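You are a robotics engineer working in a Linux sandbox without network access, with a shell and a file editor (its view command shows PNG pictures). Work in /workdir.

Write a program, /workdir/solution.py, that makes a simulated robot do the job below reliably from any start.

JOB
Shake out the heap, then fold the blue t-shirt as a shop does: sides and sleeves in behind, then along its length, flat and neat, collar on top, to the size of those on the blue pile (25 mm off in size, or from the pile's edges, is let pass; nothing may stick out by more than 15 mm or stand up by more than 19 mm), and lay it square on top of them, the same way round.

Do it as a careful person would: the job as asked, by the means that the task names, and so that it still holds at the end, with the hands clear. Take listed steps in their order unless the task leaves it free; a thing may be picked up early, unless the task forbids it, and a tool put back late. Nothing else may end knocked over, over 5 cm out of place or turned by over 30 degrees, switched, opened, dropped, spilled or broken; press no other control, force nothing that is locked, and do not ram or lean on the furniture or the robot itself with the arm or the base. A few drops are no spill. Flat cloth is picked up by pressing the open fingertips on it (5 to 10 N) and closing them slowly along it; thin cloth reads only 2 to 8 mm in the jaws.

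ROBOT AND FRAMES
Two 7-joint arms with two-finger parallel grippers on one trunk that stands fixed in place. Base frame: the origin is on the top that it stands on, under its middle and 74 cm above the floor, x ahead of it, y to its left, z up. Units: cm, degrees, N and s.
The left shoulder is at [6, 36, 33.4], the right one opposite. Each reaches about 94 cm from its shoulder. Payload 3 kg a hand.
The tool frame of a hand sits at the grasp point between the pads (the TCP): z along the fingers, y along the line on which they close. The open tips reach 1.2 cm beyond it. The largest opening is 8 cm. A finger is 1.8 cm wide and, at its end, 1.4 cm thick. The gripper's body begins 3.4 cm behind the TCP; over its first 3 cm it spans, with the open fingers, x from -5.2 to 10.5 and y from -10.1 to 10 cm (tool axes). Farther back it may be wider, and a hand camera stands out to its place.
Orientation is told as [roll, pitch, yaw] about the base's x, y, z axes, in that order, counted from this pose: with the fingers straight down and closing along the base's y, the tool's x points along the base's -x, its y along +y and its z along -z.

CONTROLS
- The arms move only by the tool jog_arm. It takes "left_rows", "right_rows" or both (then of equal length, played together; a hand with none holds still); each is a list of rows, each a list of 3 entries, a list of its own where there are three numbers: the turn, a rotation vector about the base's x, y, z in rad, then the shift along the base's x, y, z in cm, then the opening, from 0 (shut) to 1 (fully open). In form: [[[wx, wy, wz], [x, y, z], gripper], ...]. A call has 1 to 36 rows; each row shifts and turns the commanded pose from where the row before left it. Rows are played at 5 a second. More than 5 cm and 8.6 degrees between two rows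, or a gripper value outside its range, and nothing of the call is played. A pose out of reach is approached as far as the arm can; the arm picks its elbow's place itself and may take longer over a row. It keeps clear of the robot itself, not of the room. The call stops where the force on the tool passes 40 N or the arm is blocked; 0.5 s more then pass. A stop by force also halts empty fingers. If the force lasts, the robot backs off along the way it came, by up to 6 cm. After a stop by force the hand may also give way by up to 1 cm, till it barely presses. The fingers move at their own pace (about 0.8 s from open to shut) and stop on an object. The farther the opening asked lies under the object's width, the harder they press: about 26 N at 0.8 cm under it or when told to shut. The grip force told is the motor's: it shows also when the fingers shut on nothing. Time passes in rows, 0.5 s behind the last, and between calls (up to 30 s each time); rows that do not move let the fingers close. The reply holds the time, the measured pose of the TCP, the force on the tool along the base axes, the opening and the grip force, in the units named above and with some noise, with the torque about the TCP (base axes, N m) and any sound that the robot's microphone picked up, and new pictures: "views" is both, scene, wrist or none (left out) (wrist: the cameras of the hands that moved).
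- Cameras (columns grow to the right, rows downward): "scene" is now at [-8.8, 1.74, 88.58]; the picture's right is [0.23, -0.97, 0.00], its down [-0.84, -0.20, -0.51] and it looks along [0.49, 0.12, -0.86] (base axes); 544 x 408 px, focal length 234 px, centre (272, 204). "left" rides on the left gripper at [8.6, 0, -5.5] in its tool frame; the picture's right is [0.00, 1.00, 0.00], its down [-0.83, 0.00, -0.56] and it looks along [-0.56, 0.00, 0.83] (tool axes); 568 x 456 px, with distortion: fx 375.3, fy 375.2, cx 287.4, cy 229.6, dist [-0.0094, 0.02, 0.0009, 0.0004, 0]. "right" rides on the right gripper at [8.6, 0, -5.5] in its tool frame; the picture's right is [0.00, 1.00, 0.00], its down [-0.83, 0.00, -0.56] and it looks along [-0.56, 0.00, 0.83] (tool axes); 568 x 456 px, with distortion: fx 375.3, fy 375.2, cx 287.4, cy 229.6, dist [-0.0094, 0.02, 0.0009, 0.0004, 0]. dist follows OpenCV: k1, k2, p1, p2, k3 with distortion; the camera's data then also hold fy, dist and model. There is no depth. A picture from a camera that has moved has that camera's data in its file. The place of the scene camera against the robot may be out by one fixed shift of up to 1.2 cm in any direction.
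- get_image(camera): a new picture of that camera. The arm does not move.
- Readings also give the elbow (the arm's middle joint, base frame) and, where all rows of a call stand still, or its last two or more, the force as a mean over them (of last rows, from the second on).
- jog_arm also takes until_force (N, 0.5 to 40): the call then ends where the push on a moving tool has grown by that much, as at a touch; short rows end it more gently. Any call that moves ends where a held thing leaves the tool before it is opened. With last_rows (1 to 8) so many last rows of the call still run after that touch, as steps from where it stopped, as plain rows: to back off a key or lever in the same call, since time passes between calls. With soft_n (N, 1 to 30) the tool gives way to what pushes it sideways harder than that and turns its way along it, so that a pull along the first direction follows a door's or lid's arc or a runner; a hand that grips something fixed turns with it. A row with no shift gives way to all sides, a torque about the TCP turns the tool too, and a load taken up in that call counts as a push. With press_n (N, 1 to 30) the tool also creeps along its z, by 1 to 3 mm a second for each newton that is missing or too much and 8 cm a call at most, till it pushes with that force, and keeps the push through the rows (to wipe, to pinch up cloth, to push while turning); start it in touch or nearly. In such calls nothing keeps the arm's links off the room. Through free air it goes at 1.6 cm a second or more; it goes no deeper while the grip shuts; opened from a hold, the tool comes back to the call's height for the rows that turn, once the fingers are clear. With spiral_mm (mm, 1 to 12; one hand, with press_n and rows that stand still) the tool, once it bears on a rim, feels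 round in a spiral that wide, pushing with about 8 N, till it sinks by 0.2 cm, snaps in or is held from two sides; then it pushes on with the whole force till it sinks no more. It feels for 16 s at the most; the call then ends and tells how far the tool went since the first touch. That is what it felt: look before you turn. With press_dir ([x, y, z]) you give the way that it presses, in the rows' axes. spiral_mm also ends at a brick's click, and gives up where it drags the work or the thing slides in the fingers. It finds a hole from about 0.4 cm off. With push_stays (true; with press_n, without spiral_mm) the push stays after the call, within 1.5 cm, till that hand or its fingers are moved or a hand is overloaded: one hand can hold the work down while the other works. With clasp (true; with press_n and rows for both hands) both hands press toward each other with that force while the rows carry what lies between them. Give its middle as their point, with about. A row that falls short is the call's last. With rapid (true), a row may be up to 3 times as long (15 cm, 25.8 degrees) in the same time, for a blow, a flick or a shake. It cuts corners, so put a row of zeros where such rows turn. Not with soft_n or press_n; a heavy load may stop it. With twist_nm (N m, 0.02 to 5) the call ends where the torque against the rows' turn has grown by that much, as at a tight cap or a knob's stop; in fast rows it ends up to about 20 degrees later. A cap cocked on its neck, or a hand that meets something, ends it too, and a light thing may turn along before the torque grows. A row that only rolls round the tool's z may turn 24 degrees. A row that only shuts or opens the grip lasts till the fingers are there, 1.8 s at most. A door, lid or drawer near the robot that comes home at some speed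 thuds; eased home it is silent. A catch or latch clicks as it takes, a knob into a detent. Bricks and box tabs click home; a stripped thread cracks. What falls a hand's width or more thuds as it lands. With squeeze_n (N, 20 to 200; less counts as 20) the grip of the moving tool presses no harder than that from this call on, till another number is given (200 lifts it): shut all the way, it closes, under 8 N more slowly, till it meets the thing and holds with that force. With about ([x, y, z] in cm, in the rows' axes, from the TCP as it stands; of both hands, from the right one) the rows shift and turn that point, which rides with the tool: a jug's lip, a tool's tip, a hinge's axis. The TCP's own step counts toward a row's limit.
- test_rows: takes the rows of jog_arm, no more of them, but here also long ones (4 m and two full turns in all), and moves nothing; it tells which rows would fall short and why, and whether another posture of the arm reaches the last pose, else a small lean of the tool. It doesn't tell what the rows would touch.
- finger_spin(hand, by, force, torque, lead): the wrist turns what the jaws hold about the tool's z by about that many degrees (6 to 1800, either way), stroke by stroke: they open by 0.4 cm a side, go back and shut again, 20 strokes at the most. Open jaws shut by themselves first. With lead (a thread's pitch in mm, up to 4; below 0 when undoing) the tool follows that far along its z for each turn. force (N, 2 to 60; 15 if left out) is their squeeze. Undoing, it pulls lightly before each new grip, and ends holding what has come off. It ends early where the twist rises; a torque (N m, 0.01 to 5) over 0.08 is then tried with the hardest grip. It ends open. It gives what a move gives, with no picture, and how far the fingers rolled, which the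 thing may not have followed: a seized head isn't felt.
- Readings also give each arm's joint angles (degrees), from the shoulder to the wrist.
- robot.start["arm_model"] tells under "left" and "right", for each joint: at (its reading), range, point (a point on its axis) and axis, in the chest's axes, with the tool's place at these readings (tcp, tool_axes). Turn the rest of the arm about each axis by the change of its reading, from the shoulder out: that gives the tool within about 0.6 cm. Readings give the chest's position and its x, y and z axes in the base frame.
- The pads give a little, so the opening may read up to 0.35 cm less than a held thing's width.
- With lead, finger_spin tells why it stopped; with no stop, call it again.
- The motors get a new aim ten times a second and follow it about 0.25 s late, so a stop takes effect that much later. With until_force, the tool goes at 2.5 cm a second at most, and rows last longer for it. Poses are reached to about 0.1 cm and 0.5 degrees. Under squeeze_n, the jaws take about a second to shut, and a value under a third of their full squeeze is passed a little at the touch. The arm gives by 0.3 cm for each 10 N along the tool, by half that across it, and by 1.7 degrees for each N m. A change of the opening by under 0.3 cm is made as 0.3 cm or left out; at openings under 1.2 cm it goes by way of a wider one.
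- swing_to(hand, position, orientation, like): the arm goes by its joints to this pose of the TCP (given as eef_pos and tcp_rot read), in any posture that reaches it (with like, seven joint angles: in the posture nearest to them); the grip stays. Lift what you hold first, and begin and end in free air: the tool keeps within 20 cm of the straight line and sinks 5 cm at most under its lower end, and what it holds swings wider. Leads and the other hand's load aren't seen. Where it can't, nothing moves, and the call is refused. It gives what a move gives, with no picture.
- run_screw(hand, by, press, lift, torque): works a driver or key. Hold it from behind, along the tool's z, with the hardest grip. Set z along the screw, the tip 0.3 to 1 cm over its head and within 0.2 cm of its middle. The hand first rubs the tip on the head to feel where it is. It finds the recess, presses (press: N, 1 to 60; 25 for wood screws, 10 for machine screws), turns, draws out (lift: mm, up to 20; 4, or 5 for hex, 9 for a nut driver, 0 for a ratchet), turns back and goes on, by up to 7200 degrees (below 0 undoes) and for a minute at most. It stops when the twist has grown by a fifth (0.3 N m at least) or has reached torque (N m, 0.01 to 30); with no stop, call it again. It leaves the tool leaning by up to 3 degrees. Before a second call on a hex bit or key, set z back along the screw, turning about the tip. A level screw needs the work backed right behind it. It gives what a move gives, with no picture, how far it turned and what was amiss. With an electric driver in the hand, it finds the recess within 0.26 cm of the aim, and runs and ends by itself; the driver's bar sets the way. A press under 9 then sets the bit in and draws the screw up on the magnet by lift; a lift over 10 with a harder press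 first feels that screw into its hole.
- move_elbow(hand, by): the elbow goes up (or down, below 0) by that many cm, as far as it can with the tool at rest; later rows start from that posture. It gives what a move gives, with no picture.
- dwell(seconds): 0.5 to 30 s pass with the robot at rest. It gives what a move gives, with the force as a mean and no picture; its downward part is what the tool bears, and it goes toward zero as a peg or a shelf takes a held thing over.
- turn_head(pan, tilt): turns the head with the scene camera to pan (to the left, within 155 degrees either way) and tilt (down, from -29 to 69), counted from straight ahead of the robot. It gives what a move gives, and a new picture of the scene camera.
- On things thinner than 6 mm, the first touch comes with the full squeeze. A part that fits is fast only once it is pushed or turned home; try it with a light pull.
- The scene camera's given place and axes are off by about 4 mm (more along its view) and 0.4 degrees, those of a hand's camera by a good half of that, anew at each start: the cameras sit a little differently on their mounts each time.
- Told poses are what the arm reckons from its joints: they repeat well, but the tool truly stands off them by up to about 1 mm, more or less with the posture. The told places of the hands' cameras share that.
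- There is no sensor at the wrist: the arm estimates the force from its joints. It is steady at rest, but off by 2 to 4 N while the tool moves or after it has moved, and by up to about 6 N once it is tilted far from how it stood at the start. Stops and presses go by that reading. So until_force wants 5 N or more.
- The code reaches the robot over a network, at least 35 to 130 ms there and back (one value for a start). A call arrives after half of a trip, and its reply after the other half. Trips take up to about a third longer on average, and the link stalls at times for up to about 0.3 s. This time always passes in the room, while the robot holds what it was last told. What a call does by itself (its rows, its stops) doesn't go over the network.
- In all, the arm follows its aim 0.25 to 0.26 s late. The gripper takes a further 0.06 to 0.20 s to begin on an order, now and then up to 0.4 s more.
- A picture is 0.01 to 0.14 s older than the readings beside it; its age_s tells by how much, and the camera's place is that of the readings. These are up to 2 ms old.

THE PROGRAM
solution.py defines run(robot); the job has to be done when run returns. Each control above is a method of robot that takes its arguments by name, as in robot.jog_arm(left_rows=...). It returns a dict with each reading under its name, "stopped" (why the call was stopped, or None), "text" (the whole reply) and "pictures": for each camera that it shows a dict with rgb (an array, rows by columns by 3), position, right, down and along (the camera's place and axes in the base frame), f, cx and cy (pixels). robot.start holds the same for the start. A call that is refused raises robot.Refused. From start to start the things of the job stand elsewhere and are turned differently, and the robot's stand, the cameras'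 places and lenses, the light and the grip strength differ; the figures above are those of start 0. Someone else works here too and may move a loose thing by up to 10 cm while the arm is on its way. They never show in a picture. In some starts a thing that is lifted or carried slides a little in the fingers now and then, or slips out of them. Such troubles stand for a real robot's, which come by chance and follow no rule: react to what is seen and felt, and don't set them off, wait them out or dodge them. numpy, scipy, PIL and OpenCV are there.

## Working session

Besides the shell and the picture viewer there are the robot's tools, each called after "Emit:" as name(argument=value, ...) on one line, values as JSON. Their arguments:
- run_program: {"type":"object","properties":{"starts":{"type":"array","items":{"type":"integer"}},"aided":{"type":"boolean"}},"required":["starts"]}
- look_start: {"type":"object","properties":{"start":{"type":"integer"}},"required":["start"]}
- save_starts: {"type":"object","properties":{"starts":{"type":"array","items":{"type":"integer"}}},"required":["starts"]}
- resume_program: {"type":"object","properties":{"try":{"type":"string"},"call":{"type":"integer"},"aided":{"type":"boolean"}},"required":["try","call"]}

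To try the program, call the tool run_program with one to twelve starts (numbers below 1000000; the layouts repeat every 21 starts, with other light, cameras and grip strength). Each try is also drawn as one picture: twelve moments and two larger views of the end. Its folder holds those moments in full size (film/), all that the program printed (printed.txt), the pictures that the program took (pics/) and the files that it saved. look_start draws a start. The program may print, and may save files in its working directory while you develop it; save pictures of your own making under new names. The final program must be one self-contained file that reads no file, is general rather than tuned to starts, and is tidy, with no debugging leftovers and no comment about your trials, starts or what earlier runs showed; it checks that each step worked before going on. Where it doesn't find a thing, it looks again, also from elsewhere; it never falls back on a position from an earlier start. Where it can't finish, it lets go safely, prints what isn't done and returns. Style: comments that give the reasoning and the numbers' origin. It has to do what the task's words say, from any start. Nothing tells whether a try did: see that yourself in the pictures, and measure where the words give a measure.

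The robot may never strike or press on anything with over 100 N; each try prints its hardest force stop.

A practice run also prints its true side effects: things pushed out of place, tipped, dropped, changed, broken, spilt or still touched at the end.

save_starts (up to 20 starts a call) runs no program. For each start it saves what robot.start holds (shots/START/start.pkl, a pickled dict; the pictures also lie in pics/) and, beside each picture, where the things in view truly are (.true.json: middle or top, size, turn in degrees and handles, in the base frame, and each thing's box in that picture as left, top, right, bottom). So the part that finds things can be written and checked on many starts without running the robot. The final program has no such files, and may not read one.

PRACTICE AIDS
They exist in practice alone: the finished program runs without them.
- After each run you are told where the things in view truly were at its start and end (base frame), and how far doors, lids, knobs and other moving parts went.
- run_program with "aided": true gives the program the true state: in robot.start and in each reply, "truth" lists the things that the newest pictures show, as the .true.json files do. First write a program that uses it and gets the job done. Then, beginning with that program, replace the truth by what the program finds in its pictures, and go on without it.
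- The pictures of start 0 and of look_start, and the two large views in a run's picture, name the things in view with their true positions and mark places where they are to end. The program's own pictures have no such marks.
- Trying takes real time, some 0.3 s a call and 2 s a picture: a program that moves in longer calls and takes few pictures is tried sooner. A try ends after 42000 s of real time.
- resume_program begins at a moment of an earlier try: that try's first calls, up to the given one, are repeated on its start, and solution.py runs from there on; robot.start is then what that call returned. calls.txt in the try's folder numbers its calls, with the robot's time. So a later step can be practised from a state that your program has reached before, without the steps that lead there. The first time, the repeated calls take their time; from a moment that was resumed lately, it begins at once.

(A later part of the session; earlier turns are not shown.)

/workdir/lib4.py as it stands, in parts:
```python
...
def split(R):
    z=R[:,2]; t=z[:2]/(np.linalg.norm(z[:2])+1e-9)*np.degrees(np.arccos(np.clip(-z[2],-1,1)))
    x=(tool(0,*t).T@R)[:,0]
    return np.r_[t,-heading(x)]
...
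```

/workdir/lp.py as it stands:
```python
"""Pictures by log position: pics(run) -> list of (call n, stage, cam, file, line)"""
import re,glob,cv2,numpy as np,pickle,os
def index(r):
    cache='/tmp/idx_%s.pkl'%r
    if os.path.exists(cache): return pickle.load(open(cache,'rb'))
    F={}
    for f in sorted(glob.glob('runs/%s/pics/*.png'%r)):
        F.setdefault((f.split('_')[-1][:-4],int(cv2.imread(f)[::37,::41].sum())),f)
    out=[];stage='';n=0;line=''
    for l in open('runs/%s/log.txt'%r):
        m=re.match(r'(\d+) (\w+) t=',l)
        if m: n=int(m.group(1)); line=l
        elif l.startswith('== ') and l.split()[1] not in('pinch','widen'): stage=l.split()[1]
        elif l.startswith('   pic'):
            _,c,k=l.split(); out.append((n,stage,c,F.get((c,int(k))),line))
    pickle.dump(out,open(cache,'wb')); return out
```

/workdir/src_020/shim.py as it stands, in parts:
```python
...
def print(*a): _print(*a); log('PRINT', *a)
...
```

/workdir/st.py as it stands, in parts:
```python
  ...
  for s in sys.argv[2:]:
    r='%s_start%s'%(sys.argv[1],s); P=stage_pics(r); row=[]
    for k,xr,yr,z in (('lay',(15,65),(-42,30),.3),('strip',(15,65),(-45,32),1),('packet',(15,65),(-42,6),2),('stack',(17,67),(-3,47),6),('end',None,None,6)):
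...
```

View /tmp/m.png

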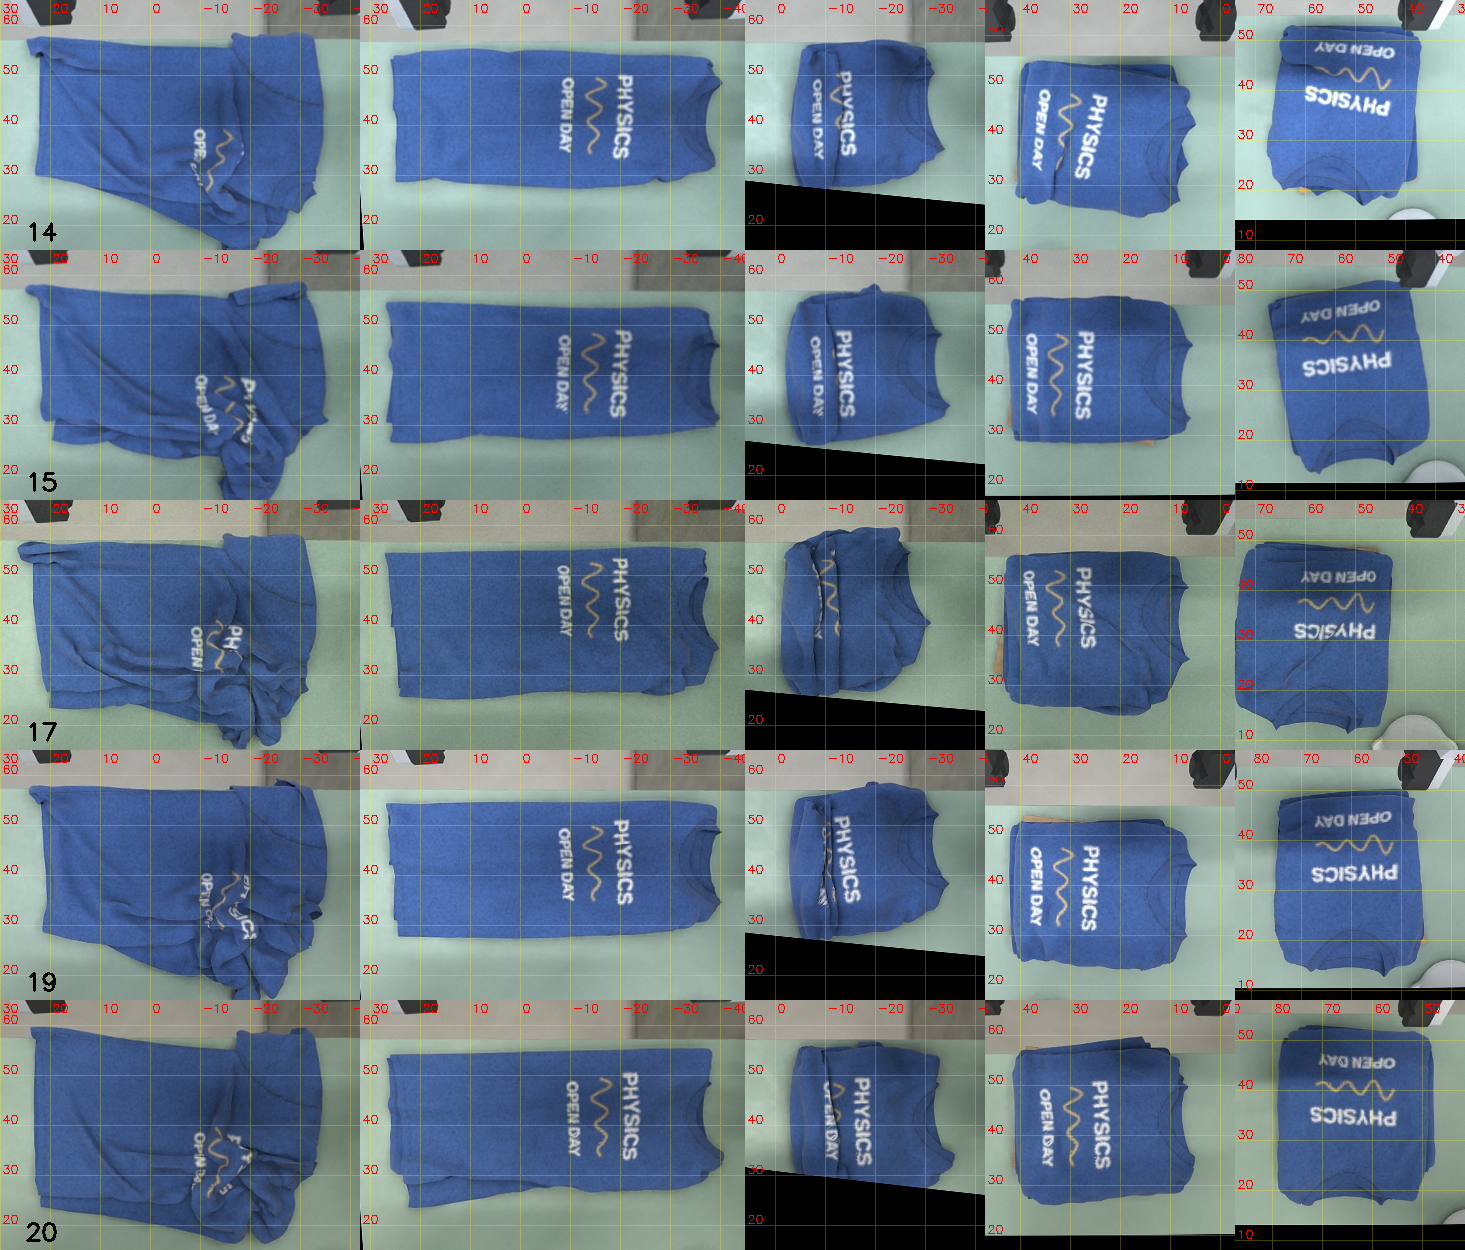

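```bash
cd /workdir; for s in 0 3 6 11 12 14 15 17 19 20; do echo "--- $s"; awk '/^== fold_length/,/^== see_packet/' runs/020_start$s/log.txt | grep -E "^--> pinch" | cut -c1-150; echo draw;  awk '/^== draw_onto/,/^== check_stack/' runs/020_start$s/log.txt | grep -E "^--> pinch" | cut -c1-150; done
```

```text
--- 0
--> pinch None l [28.9 -5.5  1.6] 0.75 8.1 r [51.8 -5.5  1.8] 0.64 3.4
--> pinch_through 0 [0.67, 0.64]
draw
--> pinch None l [51.5 -4.3  2.1] 0.38 10.7 r [27.8 -6.5  2. ] 0.67 11.5
--> pinch None l [51.6 -4.3  2.1] 0.84 10.9
--> pinch_through 1 [0.78, 0.67]
--- 3
--> pinch None l [28.4 -5.2  1.8] 0.74 8.3 r [52.3 -4.3  1.8] 0.48 5.8
--> pinch None r [52.3 -4.4  1.8] 0.7 8.7
--> pinch_through 1 [0.7, 0.63]
draw
--> pinch None l [47.2 -2.2  2.6] 0.48 17.7 r [26.8 -6.   2. ] 0.74 19.6
--> pinch None l [47.1 -2.   2.6] 0.63 15.1
--> pinch_through 1 [0.55, 0.59]
--- 6
--> pinch None l [29.4 -6.5  1.7] 0.87 6.4 r [52.3 -5.8  1.8] 0.61 3.2
--> pinch_through 0 [0.76, 0.61]
draw
--> pinch None l [52.5 -6.7  2.1] 0.76 8.1 r [28.9 -7.6  2. ] 1.1 12.6
--> pinch_through 0 [0.68, 1.06]
--- 11
--> pinch None l [29.4 -6.9  1.8] 0.58 7.2 r [52.3 -7.3  1.8] 0.61 7.4
--> pinch_through 0 [0.58, 0.61]
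draw
--> pinch None l [52.6 -7.6  2.3] 0.81 10.6 r [28.6 -7.5  2. ] 0.84 14.1
--> pinch_through 0 [0.75, 0.84]
--- 12
--> pinch None l [29.2 -4.7  1.8] 0.69 10.8 r [54.  -4.3  1.8] 0.44 5.8
--> pinch None r [54.  -4.2  1.8] 0.62 7.4
--> pinch_through 1 [0.69, 0.62]
draw
--> pinch None l [55.  -4.4  2.1] 0.85 8.4 r [29.9 -4.6  2.3] 0.85 19.6
--> pinch_through 0 [0.71, 0.83]
--- 14
--> pinch None l [29.4 -5.7  1.6] 0.58 7.5 r [53.4 -5.9  1.7] 0.41 5.5
--> pinch None r [53.4 -6.   1.7] 0.45 3.7
--> pinch_through 1 [0.57, 0.45]
draw
--> pinch None l [51.6 -4.1  2.3] 0.64 9.7 r [29.  -6.   2.2] 0.88 13.5
--> pinch_through 0 [0.6, 0.85]
--- 15
--> pinch None l [28.9 -5.3  1.7] 0.61 5.0 r [52.2 -5.1  1.7] 0.42 3.7
--> pinch None r [52.2 -5.2  1.7] 0.45 5.8
--> pinch_through 1 [0.58, 0.45]
draw
--> pinch None l [50.2 -2.5  2.2] 0.58 11.6 r [27.8 -5.6  2. ] 0.64 14.3
--> pinch None l [50.1 -2.6  2. ] 0.64 7.2
--> pinch_through 1 [0.48, 0.61]
--- 17
--> pinch None l [28.5 -5.2  1.7] 0.74 9.6 r [53.1 -4.3  1.7] 0.35 5.3
--> pinch None r [53.2 -4.3  1.7] 0.43 7.2
--> pinch None r [53.2 -4.3  1.7] 0.39 3.7
--> pinch_through 2 [0.7, 0.39]
draw
--> pinch None l [52.7 -1.1  2.1] 0.23 9.8 r [27.5 -4.2  2.2] 0.82 16.2
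--> pinch None l [52.8 -1.1  2.2] 0.39 10.1
--> pinch None l [52.7 -1.1  2.2] 0.62 10.2
--> pinch_through 2 [0.55, 0.7]
--- 19
--> pinch None l [29.4 -5.8  1.6] 0.53 6.1 r [53.  -5.2  1.7] 0.44 2.5
--> pinch None r [53.  -5.3  1.7] 0.48 2.7
--> pinch_through 1 [0.53, 0.48]
draw
--> pinch None l [51.3 -2.9  1.7] 0.0 2.6 r [29.2 -6.5  2.1] 0.75 17.5
--> pinch None l [51.4 -3.1  2.3] 0.0 12.4
--> pinch None l [51.4 -3.1  2.2] 0.54 9.9
--> pinch_through 2 [0.48, 0.68]
--- 20
--> pinch None l [29.4 -6.2  1.7] 0.78 8.6 r [52.9 -5.1  1.7] 0.48 3.3
--> pinch_through 0 [0.78, 0.48]
draw
--> pinch None l [54.2 -5.2  2. ] 0.68 0.1 r [31.7 -5.1  2.5] 0.58 4.0
--> pinch_through 0 [0.65, 0.54]
```

```bash
cd /workdir; for s in 0 6 11 12 20; do echo "--- $s"; grep -E "^--> (see_pile|slide_pile|check_stack|find_pile)|^PRINT" runs/020_start$s/log.txt | sed -e 's/--> //; s/None //; s/35\..x27\..//; s/array//; s/folde//g' | tr -d "'" | cut -c1-150; done
```

```text
--- 0
find_pile Rect(35.3 60.0 a=2.0 ) [(, 35.1, 60.3, 92.0), (, 34.5, 59.8, 89.0)]
see_pile (Rect(35.0 59.6 a=-0.0 ), [(, 35.1, 60.3, 92.0), (, 34.5, 59.8, 89.0)])
slide_pile (([90. ,  7. ,  0. , 18.2]), Rect(33.9 66.5 a=18.2 ))
see_pile (Rect(33.9 67.1 a=16.1 ), [(, 34.2, 67.6, 107.0), (, 34.2, 67.1, 104.0)])
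slide_pile (([270. ,  13. ,  -2.2,  33.8]), Rect(39.1 55.0 a=49.9 ))
see_pile (Rect(40.2 56.5 a=49.7 ), [(, 40.5, 57.0, 141.0), (, 41.2, 57.0, 138.0)])
slide_pile (([270. ,   7. ,  -1.2,   9.1]), Rect(45.2 51.5 a=58.8 ))
see_pile (Rect(45.1 52.3 a=60.2 ), [(, 45.3, 52.7, 151.0), (, 46.3, 52.6, 149.0)])
slide_pile (([-180. ,   28.5,    4.4,   29.8]), Rect(42.0 23.6 a=90.0 ))
see_pile (Rect(42.1 23.1 a=91.5 ), [(, 42.4, 23.5, -178.0), (, 43.0, 23.0, 180.0)])
check_stack (top_z 8.6, None)
slide_pile (([  0. ,  21. ,   0. , -28.4]), Rect(46.7 43.6 a=63.1 ))
see_pile (Rect(46.8 42.4 a=65.0 ), [(, 46.8, 43.8, 155.0), (, 47.8, 43.3, 153.0)])
slide_pile (([ 90. ,  21. ,  -3.6, -44.9]), Rect(35.2 60.3 a=20.0 ))
see_pile (Rect(37.4 59.5 a=11.7 ), [(, 38.4, 60.5, 101.0), (, 37.9, 59.4, 99.0)])
slide_pile (([180. ,   7. ,  -1.2,  -9.1]), Rect(30.3 59.8 a=2.6 ))
see_pile (Rect(30.1 59.0 a=4.3 ), [(, 30.9, 60.0, 94.0), (, 30.2, 59.2, 92.0)])
slide_pile (([ 0. ,  4. , -0.7, -5.4]), Rect(34.2 58.5 a=-1.1 ))
see_pile (Rect(33.7 58.8 a=1.2 ), [(, 34.5, 59.9, 90.0), (, 33.6, 59.5, 88.0)])
PRINT The shirt lies d on the pile.
--- 6
find_pile Rect(33.4 59.6 a=7.3 ) [(, 33.2, 59.8, 98.0), (, 32.9, 58.6, 95.0)]
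see_pile (Rect(33.3 59.2 a=6.4 ), [(, 33.2, 59.8, 98.0), (, 32.9, 58.6, 95.0)])
slide_pile (([90. ,  4. , -0.7, 10.4]), Rect(33.1 63.3 a=16.8 ))
see_pile (Rect(32.9 63.2 a=17.5 ), [(, 32.9, 63.7, 108.0), (, 32.8, 63.3, 105.0)])
slide_pile (([270. ,  17. ,   2.9,  36.6]), Rect(45.2 51.1 a=54.0 ))
see_pile (Rect(45.2 51.8 a=56.7 ), [(, 45.2, 52.3, 148.0), (, 46.2, 52.2, 145.0)])
slide_pile (([90. ,  2. , -0.3,  5.2]), Rect(43.7 53.1 a=61.9 ))
see_pile (Rect(43.3 53.2 a=62.3 ), [(, 43.4, 53.7, 153.0), (, 44.5, 53.5, 150.0)])
slide_pile (([-180. ,   30.9,    6.2,   27.7]), Rect(41.9 21.8 a=90.0 ))
see_pile (Rect(39.6 20.8 a=85.4 ), [(, 39.5, 21.2, 176.0), (, 39.3, 20.7, 173.0)])
PRINT FLAW the shirt sticks out over the pile
check_stack (top_z 9.8, None)
slide_pile (([  0. ,  17. ,  -2.9, -22.1]), Rect(46.9 36.4 a=63.3 ))
see_pile (Rect(45.1 38.7 a=69.6 ), [(, 46.1, 39.4, 158.0), (, 46.2, 37.0, 158.0)])
slide_pile (([ 90. ,  21. ,  -3.6, -45.2]), Rect(32.2 55.6 a=24.4 ))
see_pile (Rect(31.9 56.0 a=22.9 ), [(, 32.8, 55.7, 112.0), (, 30.7, 55.4, 112.0)])
slide_pile (([270. ,   7. ,   1.2, -18.2]), Rect(34.8 49.4 a=4.7 ))
see_pile (Rect(32.9 50.6 a=4.3 ), [(, 33.6, 50.2, 93.0), (, 30.9, 49.2, 94.0)])
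slide_pile (([90. ,  8.5, -1.2,  2.1]), Rect(33.3 59.2 a=6.4 ))
see_pile (Rect(33.4 59.7 a=3.5 ), [(, 34.1, 59.2, 93.0), (, 31.4, 58.4, 93.0)])
PRINT The shirt lies d on the pile.
--- 11
find_pile Rect(32.7 62.5 a=-11.9 ) [(, 32.3, 62.8, 78.0)]
see_pile (Rect(31.9 62.7 a=-13.2 ), [(, 32.3, 62.8, 78.0), (, 31.9, 62.3, 76.0)])
slide_pile (([ 0. , 13. , -2.2,  0. ]), Rect(44.1 57.6 a=-13.2 ))
see_pile (Rect(43.7 58.0 a=-14.2 ), [(, 44.0, 58.3, 76.0), (, 43.6, 57.5, 74.0)])
slide_pile (([270. ,  13. ,   0. ,  33.8]), Rect(44.3 45.0 a=19.6 ))
see_pile (Rect(45.3 46.0 a=21.6 ), [(, 45.6, 46.2, 113.0), (, 45.8, 46.4, 110.0)])
slide_pile (([90., 10.,  0., 26.]), Rect(39.6 54.2 a=47.6 ))
see_pile (Rect(39.3 54.7 a=47.6 ), [(, 39.6, 54.7, 139.0), (, 40.4, 54.8, 136.0)])
slide_pile (([270. ,   7. ,  -1.2,   9.1]), Rect(44.1 49.5 a=56.7 ))
see_pile (Rect(43.6 50.4 a=57.6 ), [(, 43.9, 50.4, 148.0), (, 44.9, 50.4, 146.0)])
slide_pile (([-180. ,   28.2,    5.6,   32.4]), Rect(41.2 21.7 a=90.0 ))
see_pile (Rect(39.0 21.2 a=85.4 ), [(, 39.3, 21.3, 176.0), (, 39.2, 20.8, 174.0)])
check_stack (top_z 8.8, None)
slide_pile (([  0. ,  17. ,  -2.9, -22.1]), Rect(46.4 36.7 a=63.3 ))
see_pile (Rect(44.5 36.8 a=70.4 ), [(, 44.8, 37.5, 161.0), (, 46.0, 37.2, 158.0)])
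slide_pile (([90. ,  7. , -1.2, -9.1]), Rect(38.6 40.8 a=61.3 ))
see_pile (Rect(39.4 40.9 a=52.8 ), [(, 39.8, 41.7, 144.0), (, 40.6, 41.7, 142.0)])
slide_pile (([270. ,   7. ,   1.2, -18.2]), Rect(45.1 36.7 a=34.6 ))
see_pile (Rect(43.8 36.9 a=35.0 ), [(, 44.3, 37.5, 125.0), (, 44.7, 37.8, 123.0)])
slide_pile (([ 90. ,  13. ,  -2.2, -28. ]), Rect(41.2 49.8 a=7.0 ))
see_pile (Rect(42.6 49.0 a=0.3 ), [(, 43.5, 49.6, 92.0), (, 43.0, 49.0, 90.0)])
slide_pile (([90. ,  2. , -0.3, -4.3]), Rect(43.1 51.0 a=-4.0 ))
see_pile (Rect(43.4 51.3 a=-4.6 ), [(, 44.3, 51.7, 87.0), (, 43.8, 51.8, 84.0)])
slide_pile (([90. ,  7. ,  1.2, -9.1]), Rect(43.3 58.4 a=-13.7 ))
see_pile (Rect(44.2 57.6 a=-17.0 ), [(, 45.2, 57.9, 75.0), (, 44.8, 57.0, 72.0)])
slide_pile (([180. ,   2. ,  -0.3,   0. ]), Rect(42.3 58.5 a=-17.0 ))
see_pile (Rect(41.8 58.3 a=-16.4 ), [(, 42.8, 58.7, 75.0), (, 42.4, 57.8, 73.0)])
slide_pile (([180. ,  10.7,  -1.7,   3.2]), Rect(31.9 62.7 a=-13.2 ))
see_pile (Rect(31.4 62.9 a=-12.8 ), [(, 32.3, 63.1, 79.0), (, 31.8, 62.7, 76.0)])
PRINT The shirt lies d on the pile.
--- 12
find_pile Rect(32.2 62.6 a=6.0 ) [(, 31.5, 62.6, 96.0)]
PRINT FLAW a corner sticks out at the side
PRINT FLAW the shirt did not fold cleanly along its length
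see_pile (Rect(31.9 62.5 a=5.6 ), [(, 31.5, 62.6, 96.0), (, 31.2, 61.6, 94.0)])
slide_pile (([90. ,  4. , -0.7, 10.4]), Rect(31.8 66.5 a=16.0 ))
see_pile (Rect(31.9 66.9 a=16.4 ), [(, 31.5, 66.9, 107.0), (, 31.4, 66.5, 105.0)])
slide_pile (([270. ,  13. ,   0. ,  33.8]), Rect(39.0 56.0 a=50.2 ))
see_pile (Rect(38.7 55.1 a=48.1 ), [(, 38.3, 55.1, 139.0), (, 39.1, 55.1, 136.0)])
slide_pile (([270. ,   7. ,   0. ,   9.1]), Rect(44.3 50.8 a=57.2 ))
see_pile (Rect(43.9 50.8 a=58.0 ), [(, 43.7, 50.9, 149.0), (, 44.6, 50.8, 146.0)])
slide_pile (([-180. ,   25.9,    5.2,   32. ]), Rect(41.8 24.5 a=90.0 ))
see_pile (Rect(42.0 24.2 a=90.4 ), [(, 41.7, 24.3, -179.0), (, 42.1, 23.8, 179.0)])
PRINT FLAW the shirt did not fold cleanly along its length
PRINT FLAW the shirt sticks out over the pile
check_stack (top_z 8.7, None)
slide_pile (([  0. ,  21. ,   0. , -27.3]), Rect(46.8 44.6 a=63.1 ))
see_pile (Rect(48.4 50.2 a=58.3 ), [(, 49.5, 50.6, 148.0), (, 46.9, 44.8, 154.0)])
slide_pile (([ 90. ,  17. ,   2.9, -44.2]), Rect(36.1 62.2 a=14.1 ))
see_pile (Rect(39.2 64.1 a=7.0 ), [(, 39.6, 62.4, 97.0)])
slide_pile (([270. ,  21. ,  -3.6,   0. ]), Rect(38.3 42.8 a=7.0 ))
see_pile (Rect(37.7 44.7 a=-14.2 ), [(, 37.4, 43.3, 78.0)])
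slide_pile (([90. , 17. ,  2.9, 22.1]), Rect(35.7 61.8 a=7.9 ))
see_pile (Rect(35.8 61.5 a=9.1 ), [(, 36.2, 60.5, 99.0)])
slide_pile (([180. ,   3.7,  -0.7,  -3.6]), Rect(32.0 61.8 a=5.6 ))
see_pile (Rect(33.9 61.9 a=6.4 ), [(, 34.4, 60.7, 96.0), (, 29.6, 59.8, 105.0)])
slide_pile (([180. ,   1.9,  -0.4,  -0.8]), Rect(32.0 62.0 a=5.6 ))
see_pile (Rect(33.8 61.8 a=6.0 ), [(, 34.3, 60.7, 96.0), (, 29.6, 59.8, 105.0)])
slide_pile (([180. ,   1.8,  -0.4,  -0.4]), Rect(32.0 62.0 a=5.6 ))
see_pile (Rect(34.0 63.0 a=2.2 ), [(, 34.3, 60.7, 96.0), (, 29.6, 59.8, 105.0)])
PRINT The shirt lies d on the pile.
--- 20
find_pile Rect(33.7 62.0 a=-2.2 ) [(, 32.9, 61.6, 88.0), (, 32.4, 61.6, 85.0)]
see_pile (Rect(33.2 62.1 a=-2.7 ), [(, 32.9, 61.6, 88.0), (, 32.4, 61.6, 85.0)])
slide_pile (([90. ,  4. , -0.7, 10.4]), Rect(33.7 66.1 a=7.7 ))
see_pile (Rect(33.3 66.4 a=9.0 ), [(, 33.2, 66.4, 100.0), (, 33.0, 65.2, 97.0)])
slide_pile (([270. ,  17. ,   0. ,  44.2]), Rect(42.0 51.8 a=53.2 ))
see_pile (Rect(42.1 52.4 a=53.8 ), [(, 42.0, 52.3, 145.0), (, 42.8, 52.3, 142.0)])
slide_pile (([270. ,   4. ,  -0.7,   5.2]), Rect(45.1 49.6 a=59.0 ))
see_pile (Rect(45.1 50.3 a=60.9 ), [(, 44.9, 50.1, 151.0), (, 45.9, 50.0, 149.0)])
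slide_pile (([-180. ,   25.8,    5.1,   29.1]), Rect(43.5 24.1 a=90.0 ))
see_pile (Rect(43.9 24.0 a=91.0 ), [(, 43.7, 23.9, -178.0), (, 44.2, 23.3, 179.0)])
PRINT FLAW the shirt sticks out over the pile
check_stack (top_z 9.0, None)
slide_pile (([  0. ,  17. ,   0. , -22.1]), Rect(46.9 40.7 a=68.9 ))
see_pile (Rect(43.3 40.8 a=76.0 ), [(, 45.8, 40.8, 163.0), (, 46.9, 40.5, 160.0)])
slide_pile (([ 0. ,  4. ,  0.7, -5.4]), Rect(43.8 44.9 a=70.6 ))
see_pile (Rect(45.0 44.0 a=68.1 ), [(, 47.3, 43.3, 155.0), (, 48.3, 43.1, 153.0)])
slide_pile (([ 90. ,  17. ,   0. , -44.2]), Rect(32.7 55.8 a=23.9 ))
see_pile (Rect(32.0 57.8 a=26.2 ), [(, 33.6, 55.9, 112.0), (, 33.7, 56.0, 109.0)])
slide_pile (([270. ,  10. ,   1.7, -26. ]), Rect(35.9 48.5 a=0.2 ))
see_pile (Rect(36.5 51.8 a=4.2 ), [(, 37.8, 49.4, 91.0), (, 37.3, 49.1, 88.0)])
slide_pile (([270. ,   4. ,  -0.7,  -8.6]), Rect(35.8 47.8 a=-4.4 ))
see_pile (Rect(37.1 50.5 a=-1.7 ), [(, 37.6, 48.3, 88.0), (, 37.1, 48.3, 85.0)])
slide_pile (([180. ,   2. ,   0.3,   0. ]), Rect(35.1 50.2 a=-1.7 ))
see_pile (Rect(34.8 50.9 a=2.4 ), [(, 35.1, 48.4, 89.0), (, 34.6, 48.3, 86.0)])
slide_pile (([270. ,   2. ,   0.3,  -2.6]), Rect(35.2 48.9 a=-0.2 ))
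see_pile (Rect(34.8 51.0 a=1.3 ), [(, 35.1, 48.4, 89.0), (, 34.6, 48.3, 86.0)])
slide_pile (([270. ,   4. ,   0.7,   0. ]), Rect(35.6 47.1 a=1.3 ))
see_pile (Rect(35.6 49.1 a=0.3 ), [(, 35.7, 47.1, 90.0), (, 35.1, 46.8, 88.0)])
slide_pile (([90. , 12.9,  2.6, -2.9]), Rect(33.3 62.1 a=-2.7 ))
see_pile (Rect(34.6 64.8 a=-0.2 ), [(, 34.7, 62.2, 86.0), (, 34.2, 62.4, 84.0)])
slide_pile (([-90. ,   2.8,  -0.6,  -2.5]), Rect(34.0 62.1 a=-2.7 ))
see_pile (Rect(34.4 64.5 a=-1.0 ), [(, 34.7, 62.2, 86.0), (, 34.2, 62.4, 84.0)])
PRINT The shirt lies d on the pile.
```

```bash
cd /workdir; cat > sc.py <<'E'
"""scene pictures of a stage: sc.py RUN stage starts..."""
import sys,cv2,numpy as np
from lp import index
rows=[]
for s in sys.argv[3:]:
    L=[x for x in index('%s_start%s'%(sys.argv[1],s)) if x[1] in sys.argv[2].split(',') and x[2]=='scene' and x[3]][-5:]
    ims=[]
    for x in L:
        im=cv2.resize(cv2.imread(x[3])[70:270,150:390],None,fx=1.35,fy=1.35,interpolation=cv2.INTER_CUBIC); cv2.putText(im,'%s:%d'%(s,x[0]),(5,20),0,0.6,(0,0,255),2); ims.append(im)
    while len(ims)<5: ims.append(np.zeros((270,324,3),np.uint8))
    rows.append(np.hstack(ims))
cv2.imwrite('/tmp/m.png',np.vstack(rows))
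E
python3 sc.py 020 draw_onto_pile 12 6 0 20; for s in 12 6 0; do awk '/^== draw_onto/,/^== check_stack/' runs/020_start$s/log.txt | grep -A1 -E "^[0-9]+ jog" | grep -v "pic\|^--" | tail -9 | cut -c1-170; awk '/^== draw_onto/,/^== check_stack/' runs/020_start$s/log.txt | grep truth | tail -7 | cut -c1-140; done
```

```text
89 jog_arm t=258.6 real=45 L [54.92, -4.22, 2.54] [0, -12, -179] 0.71 F [0.4, -0.9, 0.8] E [31, 23, 49] R [29.9, -4.7, 2.48] [0, 5, -179] 0.83 F [-1.4, 1.6, 4.1] E [20, -
90 jog_arm t=260.9 real=53 L [55.17, 4.31, 16.96] [0, -12, -179] 0.41 F [-0.5, 0.3, -1.5] E [25, 28, 59] R [29.16, 3.94, 16.93] [0, 5, -180] 0.81 F [0.4, 0.5, 1.0] E [10,
91 jog_arm t=264.6 real=99 L [54.97, 38.32, 7.7] [-15, -12, -178] 0.41 F [-1.5, -0.2, -0.3] E [26, 36, 60] R [28.93, 38.16, 7.66] [-15, 5, 180] 0.81 F [0.2, -0.6, 1.8] E 
92 jog_arm t=267.4 real=59 L [54.97, 39.3, 16.69] [-15, -12, -178] 4.0 F [0.9, 1.2, -0.9] E [20, 36, 63] R [28.9, 39.17, 16.67] [-15, 5, 180] 4.0 F [1.2, 1.4, 1.2] E [20,
   truth [[51.9, 14.9, 5.2], [26.1, 15.2, 1.9], [38.3, 18.8, 5.3], [38.4, 15.9, 5.3]] [37.2, 8.5, 3.0] 0.31 8.7 [[54.5, 41.5, 7.9], [26.2, 41.7, 4.9], [29.6, 6.6, 1.3], [
93 jog_arm t=269.1 real=1 L [55.05, 53.27, 25.57] [-15, -12, -178] 8.0 F [1.7, 0.7, -1.6] E [17, 38, 64] R [28.86, 25.23, 25.69] [-15, 5, 180] 8.0 F [-0.4, 1.1, 0.2] E [1
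   truth [[51.9, 14.9, 5.2], [26.1, 15.2, 1.9], [38.3, 18.8, 5.3], [38.4, 15.9, 5.3]] [37.2, 8.5, 3.0] 0.31 8.7 [[54.5, 41.5, 7.9], [26.2, 41.7, 4.9], [29.6, 6.6, 1.3], [
94 jog_arm t=272.5 real=2 L [47.99, 30.07, 40.07] [-5, 8, -30] 8.0 F [0.3, 0.8, -1.0] E [4, 34, 66] R [49.95, -37.88, 26.05] [10, 0, 90] 8.0 F [-0.4, 0.8, 0.2] E [10, -35
   truth [[51.9, 14.9, 5.2], [26.1, 15.2, 1.9], [38.3, 18.8, 5.3], [38.4, 15.9, 5.3]] [37.2, 8.5, 3.0] 0.31 8.7 [[54.5, 41.5, 7.9], [26.2, 41.7, 4.9], [29.6, 6.6, 1.3], [
   truth [[55.1, -20.4, 0.2], [32.5, -11.7, 0.1], [41.9, -19.4, 1.1], [41.7, -21.8, 0.2]] [39.1, -31.2, 0.3] 0.27 5.6 [[56.6, -3.9, 0.2], [2
   truth [[55.1, -20.4, 0.2], [32.5, -11.7, 0.2], [41.9, -19.4, 1.0], [41.7, -21.8, 0.2]] [39.1, -31.2, 0.3] 0.27 5.9 [[56.4, -3.7, 0.3], [2
   truth [[52.9, -9.3, 0.2], [31.8, 2.8, 0.2], [39.7, -5.6, 0.9], [39.3, -8.6, 0.1]] [36.5, -18.0, 0.4] 0.22 19.6 [[26.7, 5.1, 17.0], [28.8,
   truth [[51.9, 14.9, 5.2], [26.1, 15.3, 1.9], [38.3, 18.8, 5.3], [38.4, 15.9, 5.3]] [37.2, 8.5, 3.0] 0.29 10.4 [[55.0, 39.2, 5.5], [26.5, 
   truth [[51.9, 14.9, 5.2], [26.1, 15.2, 1.9], [38.3, 18.8, 5.3], [38.4, 15.9, 5.3]] [37.2, 8.5, 3.0] 0.31 8.7 [[54.5, 41.5, 7.9], [26.2, 4
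   truth [[51.9, 14.9, 5.2], [26.1, 15.2, 1.9], [38.3, 18.8, 5.3], [38.4, 15.9, 5.3]] [37.2, 8.5, 3.0] 0.31 8.7 [[54.5, 41.5, 7.9], [26.2, 4
   truth [[51.9, 14.9, 5.2], [26.1, 15.2, 1.9], [38.3, 18.8, 5.3], [38.4, 15.9, 5.3]] [37.2, 8.5, 3.0] 0.31 8.7 [[54.5, 41.5, 7.9], [26.2, 4
95 jog_arm t=292.6 real=30 L [52.34, -6.61, 2.56] [0, -12, -177] 0.68 F [-0.8, -0.8, 0.3] E [28, 19, 50] R [28.91, -7.65, 2.46] [0, 5, -178] 1.06 F [1.4, 0.8, 0.6] E [20,
96 jog_arm t=294.1 real=35 L [50.16, -0.08, 16.91] [0, -12, 176] 0.68 F [-3.8, 0.1, 1.0] E [22, 26, 60] R [25.57, 1.87, 17.04] [0, 5, 176] 1.03 F [1.7, -0.3, -1.0] E [7, 
97 jog_arm t=297.6 real=106 L [53.04, 33.74, 7.79] [-15, -12, 177] 0.68 F [-2.2, -1.2, 0.3] E [24, 32, 60] R [28.49, 35.67, 7.82] [-15, 5, 175] 0.99 F [0.5, -0.2, 1.6] E 
98 jog_arm t=299.6 real=45 L [53.1, 34.8, 16.78] [-15, -12, 177] 3.99 F [1.1, -0.1, -0.2] E [19, 34, 63] R [28.54, 36.73, 16.6] [-15, 5, 175] 3.99 F [1.0, 1.2, 0.5] E [20
   truth [[36.6, 11.0, 5.3], [26.6, 12.0, 5.6], [41.9, 20.4, 5.7], [28.8, 19.3, 6.4]] [37.4, 7.3, 4.9] 0.26 9.8 [[27.1, 39.1, 6.2], [22.8, 12.7, 5.6], [48.5, 4.7, 5.9], [
99 jog_arm t=301.3 real=9 L [53.2, 48.7, 25.7] [-15, -12, 177] 7.98 F [-0.1, 1.1, 0.5] E [14, 37, 65] R [28.54, 22.76, 25.55] [-15, 5, 175] 7.98 F [-0.3, 1.2, 0.3] E [16,
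   truth [[36.6, 11.0, 5.3], [26.6, 12.0, 5.6], [41.9, 20.4, 5.7], [28.8, 19.3, 6.4]] [37.4, 7.3, 4.9] 0.26 9.8 [[27.1, 39.1, 6.2], [22.8, 12.7, 5.6], [48.5, 4.7, 5.9], [
100 jog_arm t=304.9 real=2 L [47.92, 30.1, 40.11] [-5, 9, -30] 7.98 F [-1.3, 0.3, 0.0] E [4, 36, 66] R [49.96, -38.0, 26.05] [10, 0, 90] 7.98 F [-1.1, -0.1, 1.0] E [10, -
   truth [[36.6, 11.0, 5.3], [26.6, 12.0, 5.6], [41.9, 20.4, 5.7], [28.8, 19.3, 6.4]] [37.4, 7.3, 4.9] 0.26 9.8 [[27.1, 39.1, 6.2], [22.8, 12.7, 5.6], [48.5, 4.7, 5.9], [
   truth [[40.2, -17.0, 0.2], [30.4, -17.4, 0.1], [44.3, -21.2, 2.7], [32.0, -23.7, 2.1]] [43.7, -31.6, 0.2] 0.22 5.1 [[53.7, -6.4, 1.3], [2
   truth [[40.2, -17.0, 0.2], [30.4, -17.4, 0.1], [44.3, -21.2, 2.7], [32.1, -23.8, 2.1]] [43.7, -31.6, 0.2] 0.22 5.5 [[54.0, -6.6, 1.7], [2
   truth [[36.0, -1.5, 0.2], [25.8, -3.4, 0.2], [39.8, -5.5, 2.5], [27.3, -7.2, 2.4]] [37.2, -17.3, 0.2] 0.17 19.9 [[23.6, 2.4, 16.1], [21.9
   truth [[36.6, 11.0, 5.3], [26.6, 12.0, 5.6], [41.9, 20.5, 5.7], [28.8, 19.4, 6.4]] [37.5, 7.3, 4.9] 0.24 10.7 [[26.5, 36.3, 7.0], [22.8, 
   truth [[36.6, 11.0, 5.3], [26.6, 12.0, 5.6], [41.9, 20.4, 5.7], [28.8, 19.3, 6.4]] [37.4, 7.3, 4.9] 0.26 9.8 [[27.1, 39.1, 6.2], [22.8, 1
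   truth [[36.6, 11.0, 5.3], [26.6, 12.0, 5.6], [41.9, 20.4, 5.7], [28.8, 19.3, 6.4]] [37.4, 7.3, 4.9] 0.26 9.8 [[27.1, 39.1, 6.2], [22.8, 1
   truth [[36.6, 11.0, 5.3], [26.6, 12.0, 5.6], [41.9, 20.4, 5.7], [28.8, 19.3, 6.4]] [37.4, 7.3, 4.9] 0.26 9.8 [[27.1, 39.1, 6.2], [22.8, 1
87 jog_arm t=252.8 real=40 L [51.55, -4.18, 2.53] [0, -12, -175] 0.78 F [-0.6, 0.6, 1.1] E [33, 27, 49] R [27.73, -6.49, 2.46] [0, 5, -175] 0.67 F [-0.6, 1.6, -1.4] E [20
88 jog_arm t=254.9 real=60 L [54.98, 3.37, 16.92] [0, -12, -179] 0.75 F [-1.0, 0.6, 1.7] E [28, 33, 58] R [30.17, 2.72, 16.93] [0, 5, -178] 0.64 F [2.3, 2.4, -1.3] E [10,
89 jog_arm t=258.5 real=88 L [54.23, 37.42, 7.83] [-15, -12, -177] 0.75 F [-0.4, -0.1, 3.0] E [25, 41, 59] R [29.3, 36.7, 7.67] [-15, 4, -179] 0.64 F [-0.7, 0.2, -1.1] E 
90 jog_arm t=261.7 real=60 L [54.18, 38.41, 16.78] [-15, -12, -177] 3.97 F [0.3, 2.9, -0.2] E [20, 37, 63] R [29.23, 37.73, 16.67] [-15, 5, -179] 4.03 F [1.5, 0.7, -2.1] 
   truth [[49.3, 12.8, 5.6], [36.0, 10.5, 5.7], [48.3, 21.7, 5.6], [41.6, 17.7, 5.7]] [44.0, 7.1, 4.9] 0.28 8.6 [[55.7, 40.5, 6.5], [29.0, 39.3, 5.8], [31.1, 7.3, 5.3], [
91 jog_arm t=262.8 real=1 L [54.16, 52.5, 25.81] [-15, -12, -177] 7.95 F [1.5, 1.5, 1.4] E [16, 39, 64] R [29.28, 23.81, 25.61] [-16, 5, -179] 8.0 F [1.1, 3.6, -3.0] E [1
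   truth [[49.3, 12.8, 5.6], [36.0, 10.5, 5.7], [48.3, 21.7, 5.6], [41.6, 17.7, 5.7]] [44.0, 7.1, 4.9] 0.28 8.6 [[55.7, 40.5, 6.5], [29.0, 39.3, 5.8], [31.1, 7.3, 5.3], [
93 jog_arm t=266.9 real=2 L [48.02, 30.04, 40.06] [-5, 8, -30] 7.95 F [0.3, 2.5, -0.4] E [4, 32, 66] R [49.94, -37.97, 26.05] [10, 0, 90] 8.0 F [0.3, 3.4, -1.7] E [10, -3
   truth [[49.3, 12.8, 5.6], [36.0, 10.5, 5.7], [48.3, 21.7, 5.6], [41.6, 17.7, 5.7]] [44.0, 7.1, 4.9] 0.28 8.6 [[55.7, 40.5, 6.5], [29.0, 39.3, 5.8], [31.1, 7.3, 5.3], [
   truth [[47.0, -13.6, 0.3], [33.4, -15.0, 0.1], [46.5, -18.5, 2.8], [40.2, -21.1, 1.2]] [43.2, -31.0, 0.2] 0.24 5.2 [[53.8, -3.3, 0.8], [2
   truth [[50.2, 0.4, 0.2], [36.0, -0.2, 0.2], [49.3, -3.3, 2.5], [42.8, -6.3, 1.0]] [45.6, -17.4, 0.2] 0.19 19.0 [[57.2, 4.0, 15.1], [30.0,
   truth [[49.3, 12.8, 5.6], [36.0, 10.5, 5.7], [48.3, 21.7, 5.6], [41.6, 17.7, 5.7]] [44.0, 7.1, 4.9] 0.27 9.8 [[56.3, 38.2, 5.9], [29.1, 3
   truth [[49.3, 12.8, 5.6], [36.0, 10.5, 5.7], [48.3, 21.7, 5.6], [41.6, 17.7, 5.7]] [44.0, 7.1, 4.9] 0.28 8.6 [[55.7, 40.5, 6.5], [29.0, 3
   truth [[49.3, 12.8, 5.6], [36.0, 10.5, 5.7], [48.3, 21.7, 5.6], [41.6, 17.7, 5.7]] [44.0, 7.1, 4.9] 0.28 8.6 [[55.7, 40.5, 6.5], [29.0, 3
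   truth [[49.3, 12.8, 5.6], [36.0, 10.5, 5.7], [48.3, 21.7, 5.6], [41.6, 17.7, 5.7]] [44.0, 7.1, 4.9] 0.28 8.6 [[55.7, 40.5, 6.5], [29.0, 3
   truth [[49.3, 12.8, 5.6], [36.0, 10.5, 5.7], [48.3, 21.7, 5.6], [41.6, 17.7, 5.7]] [44.0, 7.1, 4.9] 0.28 8.6 [[55.7, 40.5, 6.5], [29.0, 3
```

View /tmp/m.png

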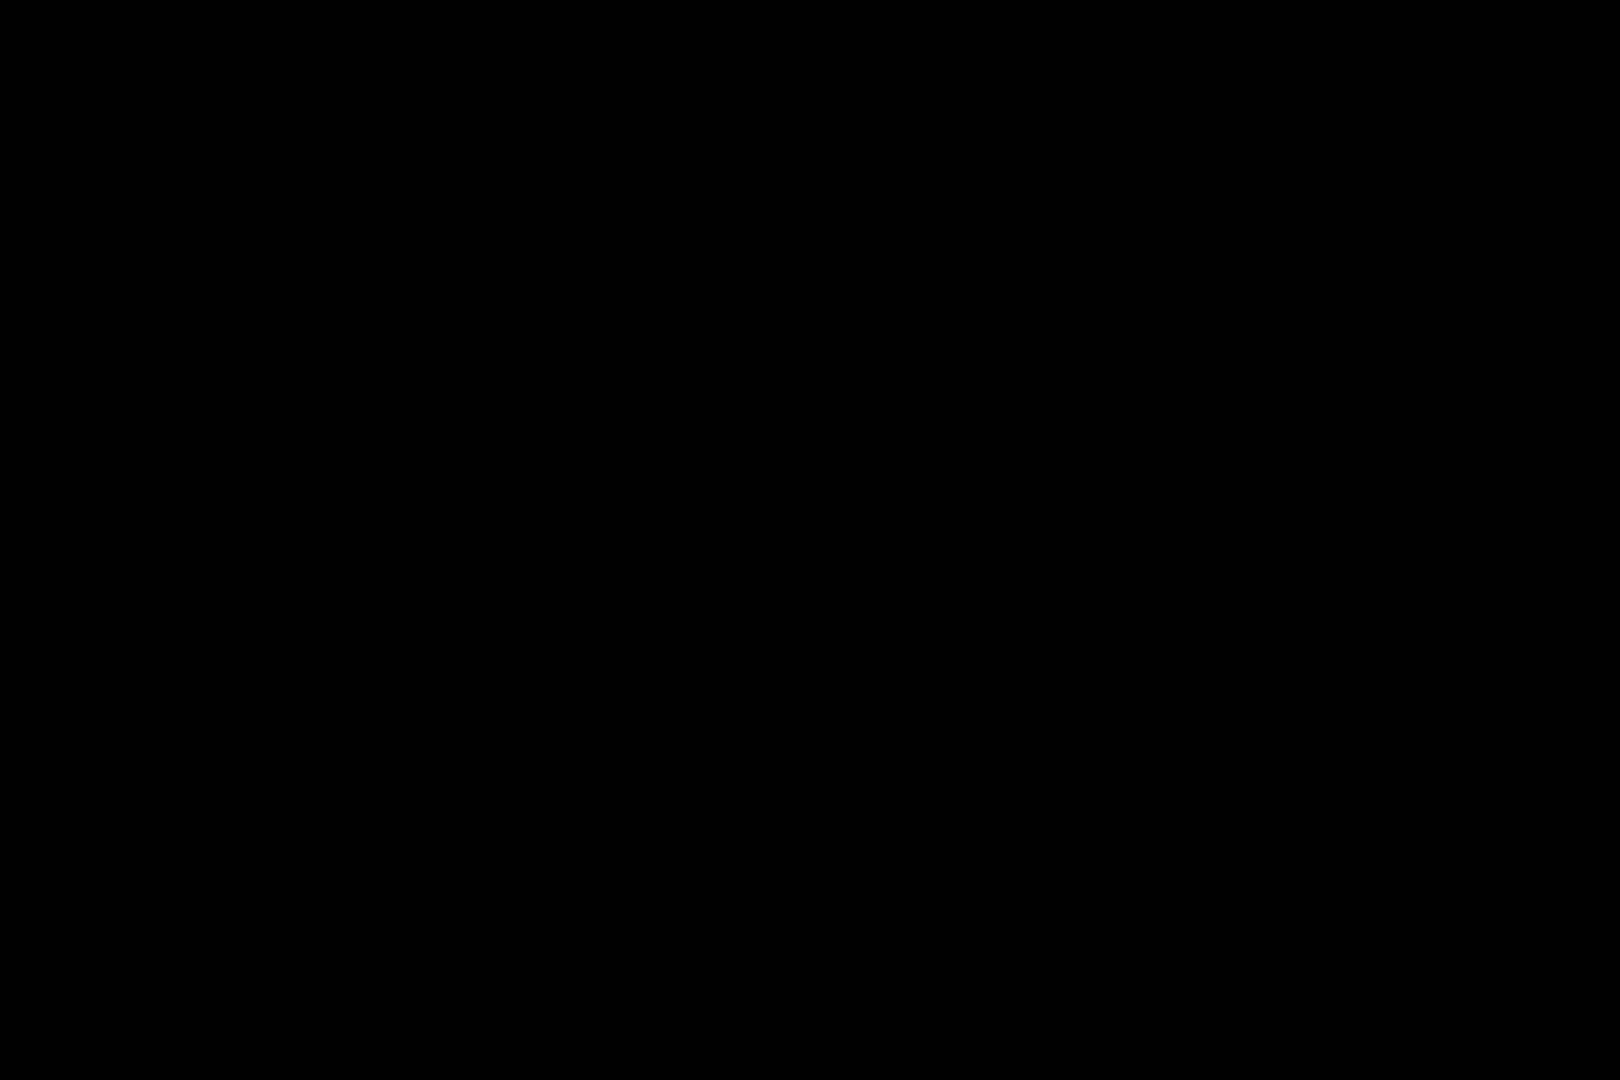

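```bash
cd /workdir; ls runs/020_start12/pics/*.png | xargs -n1 basename | tr '\n' ' '; echo; python3 -c "
from lp import index
for x in index('020_start12'):
    if 44<x[0]<100: print(x[:4])" | head -70; ls runs/020_start12/film
```

```text
000_left.png 000_right.png 000_scene.png 001_scene.png 002_left.png 002_right.png 003_left.png 003_right.png 008_scene.png 009_scene.png 010_scene.png 011_left.png 011_right.png 012_scene.png 013_scene.png 014_scene.png 015_scene.png 016_scene.png 017_scene.png 018_scene.png 019_right.png 020_scene.png 021_scene.png 022_scene.png 023_scene.png 024_scene.png 025_scene.png 027_scene.png 029_left.png 029_right.png 033_scene.png 034_scene.png 035_scene.png 036_scene.png 037_scene.png 039_left.png 039_right.png 040_left.png 041_left.png 047_scene.png 048_scene.png 049_scene.png 050_scene.png 051_scene.png 052_scene.png 053_scene.png 054_scene.png 060_left.png 060_right.png 061_left.png 061_right.png 068_left.png 068_right.png 077_left.png 077_right.png 085_left.png 085_right.png 092_left.png 092_right.png 094_left.png 094_right.png 099_scene.png 100_scene.png 101_scene.png 102_scene.png 106_left.png 106_right.png 107_left.png 108_left.png 115_left.png 115_right.png 122_left.png 122_right.png 123_left.png 123_right.png 130_left.png 130_right.png 137_left.png 137_right.png 144_left.png 144_right.png 150_left.png 150_right.png 157_left.png 157_right.png 158_left.png 159_left.png 
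(45, 'pinch_through', 'scene', 'runs/020_start12/pics/049_scene.png')
(46, 'pinch_through', 'scene', 'runs/020_start12/pics/050_scene.png')
(47, 'pinch_through', 'scene', 'runs/020_start12/pics/051_scene.png')
(48, 'pinch_through', 'scene', 'runs/020_start12/pics/052_scene.png')
(49, 'pinch_through', 'scene', 'runs/020_start12/pics/053_scene.png')
(50, 'pinch_through', 'scene', 'runs/020_start12/pics/054_scene.png')
(55, 'see_packet', 'right', 'runs/020_start12/pics/060_right.png')
(55, 'see_packet', 'left', 'runs/020_start12/pics/060_left.png')
(56, 'see_pile', 'right', 'runs/020_start12/pics/061_right.png')
(56, 'see_pile', 'left', 'runs/020_start12/pics/061_left.png')
(62, 'see_pile', 'right', 'runs/020_start12/pics/068_right.png')
(62, 'see_pile', 'left', 'runs/020_start12/pics/068_left.png')
(69, 'see_pile', 'right', 'runs/020_start12/pics/077_right.png')
(69, 'see_pile', 'left', 'runs/020_start12/pics/077_left.png')
(76, 'see_pile', 'right', 'runs/020_start12/pics/085_right.png')
(76, 'see_pile', 'left', 'runs/020_start12/pics/085_left.png')
(82, 'see_pile', 'right', 'runs/020_start12/pics/092_right.png')
(82, 'see_pile', 'left', 'runs/020_start12/pics/092_left.png')
(83, 'see_packet', 'right', 'runs/020_start12/pics/094_right.png')
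(83, 'see_packet', 'left', 'runs/020_start12/pics/094_left.png')
(88, 'pinch_through', 'scene', 'runs/020_start12/pics/099_scene.png')
(89, 'pinch_through', 'scene', 'runs/020_start12/pics/100_scene.png')
(90, 'pinch_through', 'scene', 'runs/020_start12/pics/101_scene.png')
(91, 'pinch_through', 'scene', 'runs/020_start12/pics/102_scene.png')
(95, 'check_stack', 'right', 'runs/020_start12/pics/106_right.png')
(95, 'check_stack', 'left', 'runs/020_start12/pics/106_left.png')
(96, 'check_stack', 'left', 'runs/020_start12/pics/107_left.png')
(97, 'check_stack', 'left', 'runs/020_start12/pics/108_left.png')
00_0s.png
01_31s.png
02_47s.png
03_81s.png
04_110s.png
05_128s.png
06_154s.png
07_170s.png
08_240s.png
09_300s.png
10_335s.png
11_383s.png
```

```bash
cd /workdir; sed -i "s/not in('pinch','widen')/not in('pinch','widen','pinch_through')/" lp.py; rm -f /tmp/idx_020*; python3 sc.py 020 draw_onto_pile 12 6 0 20
```

```text
(no output)
```

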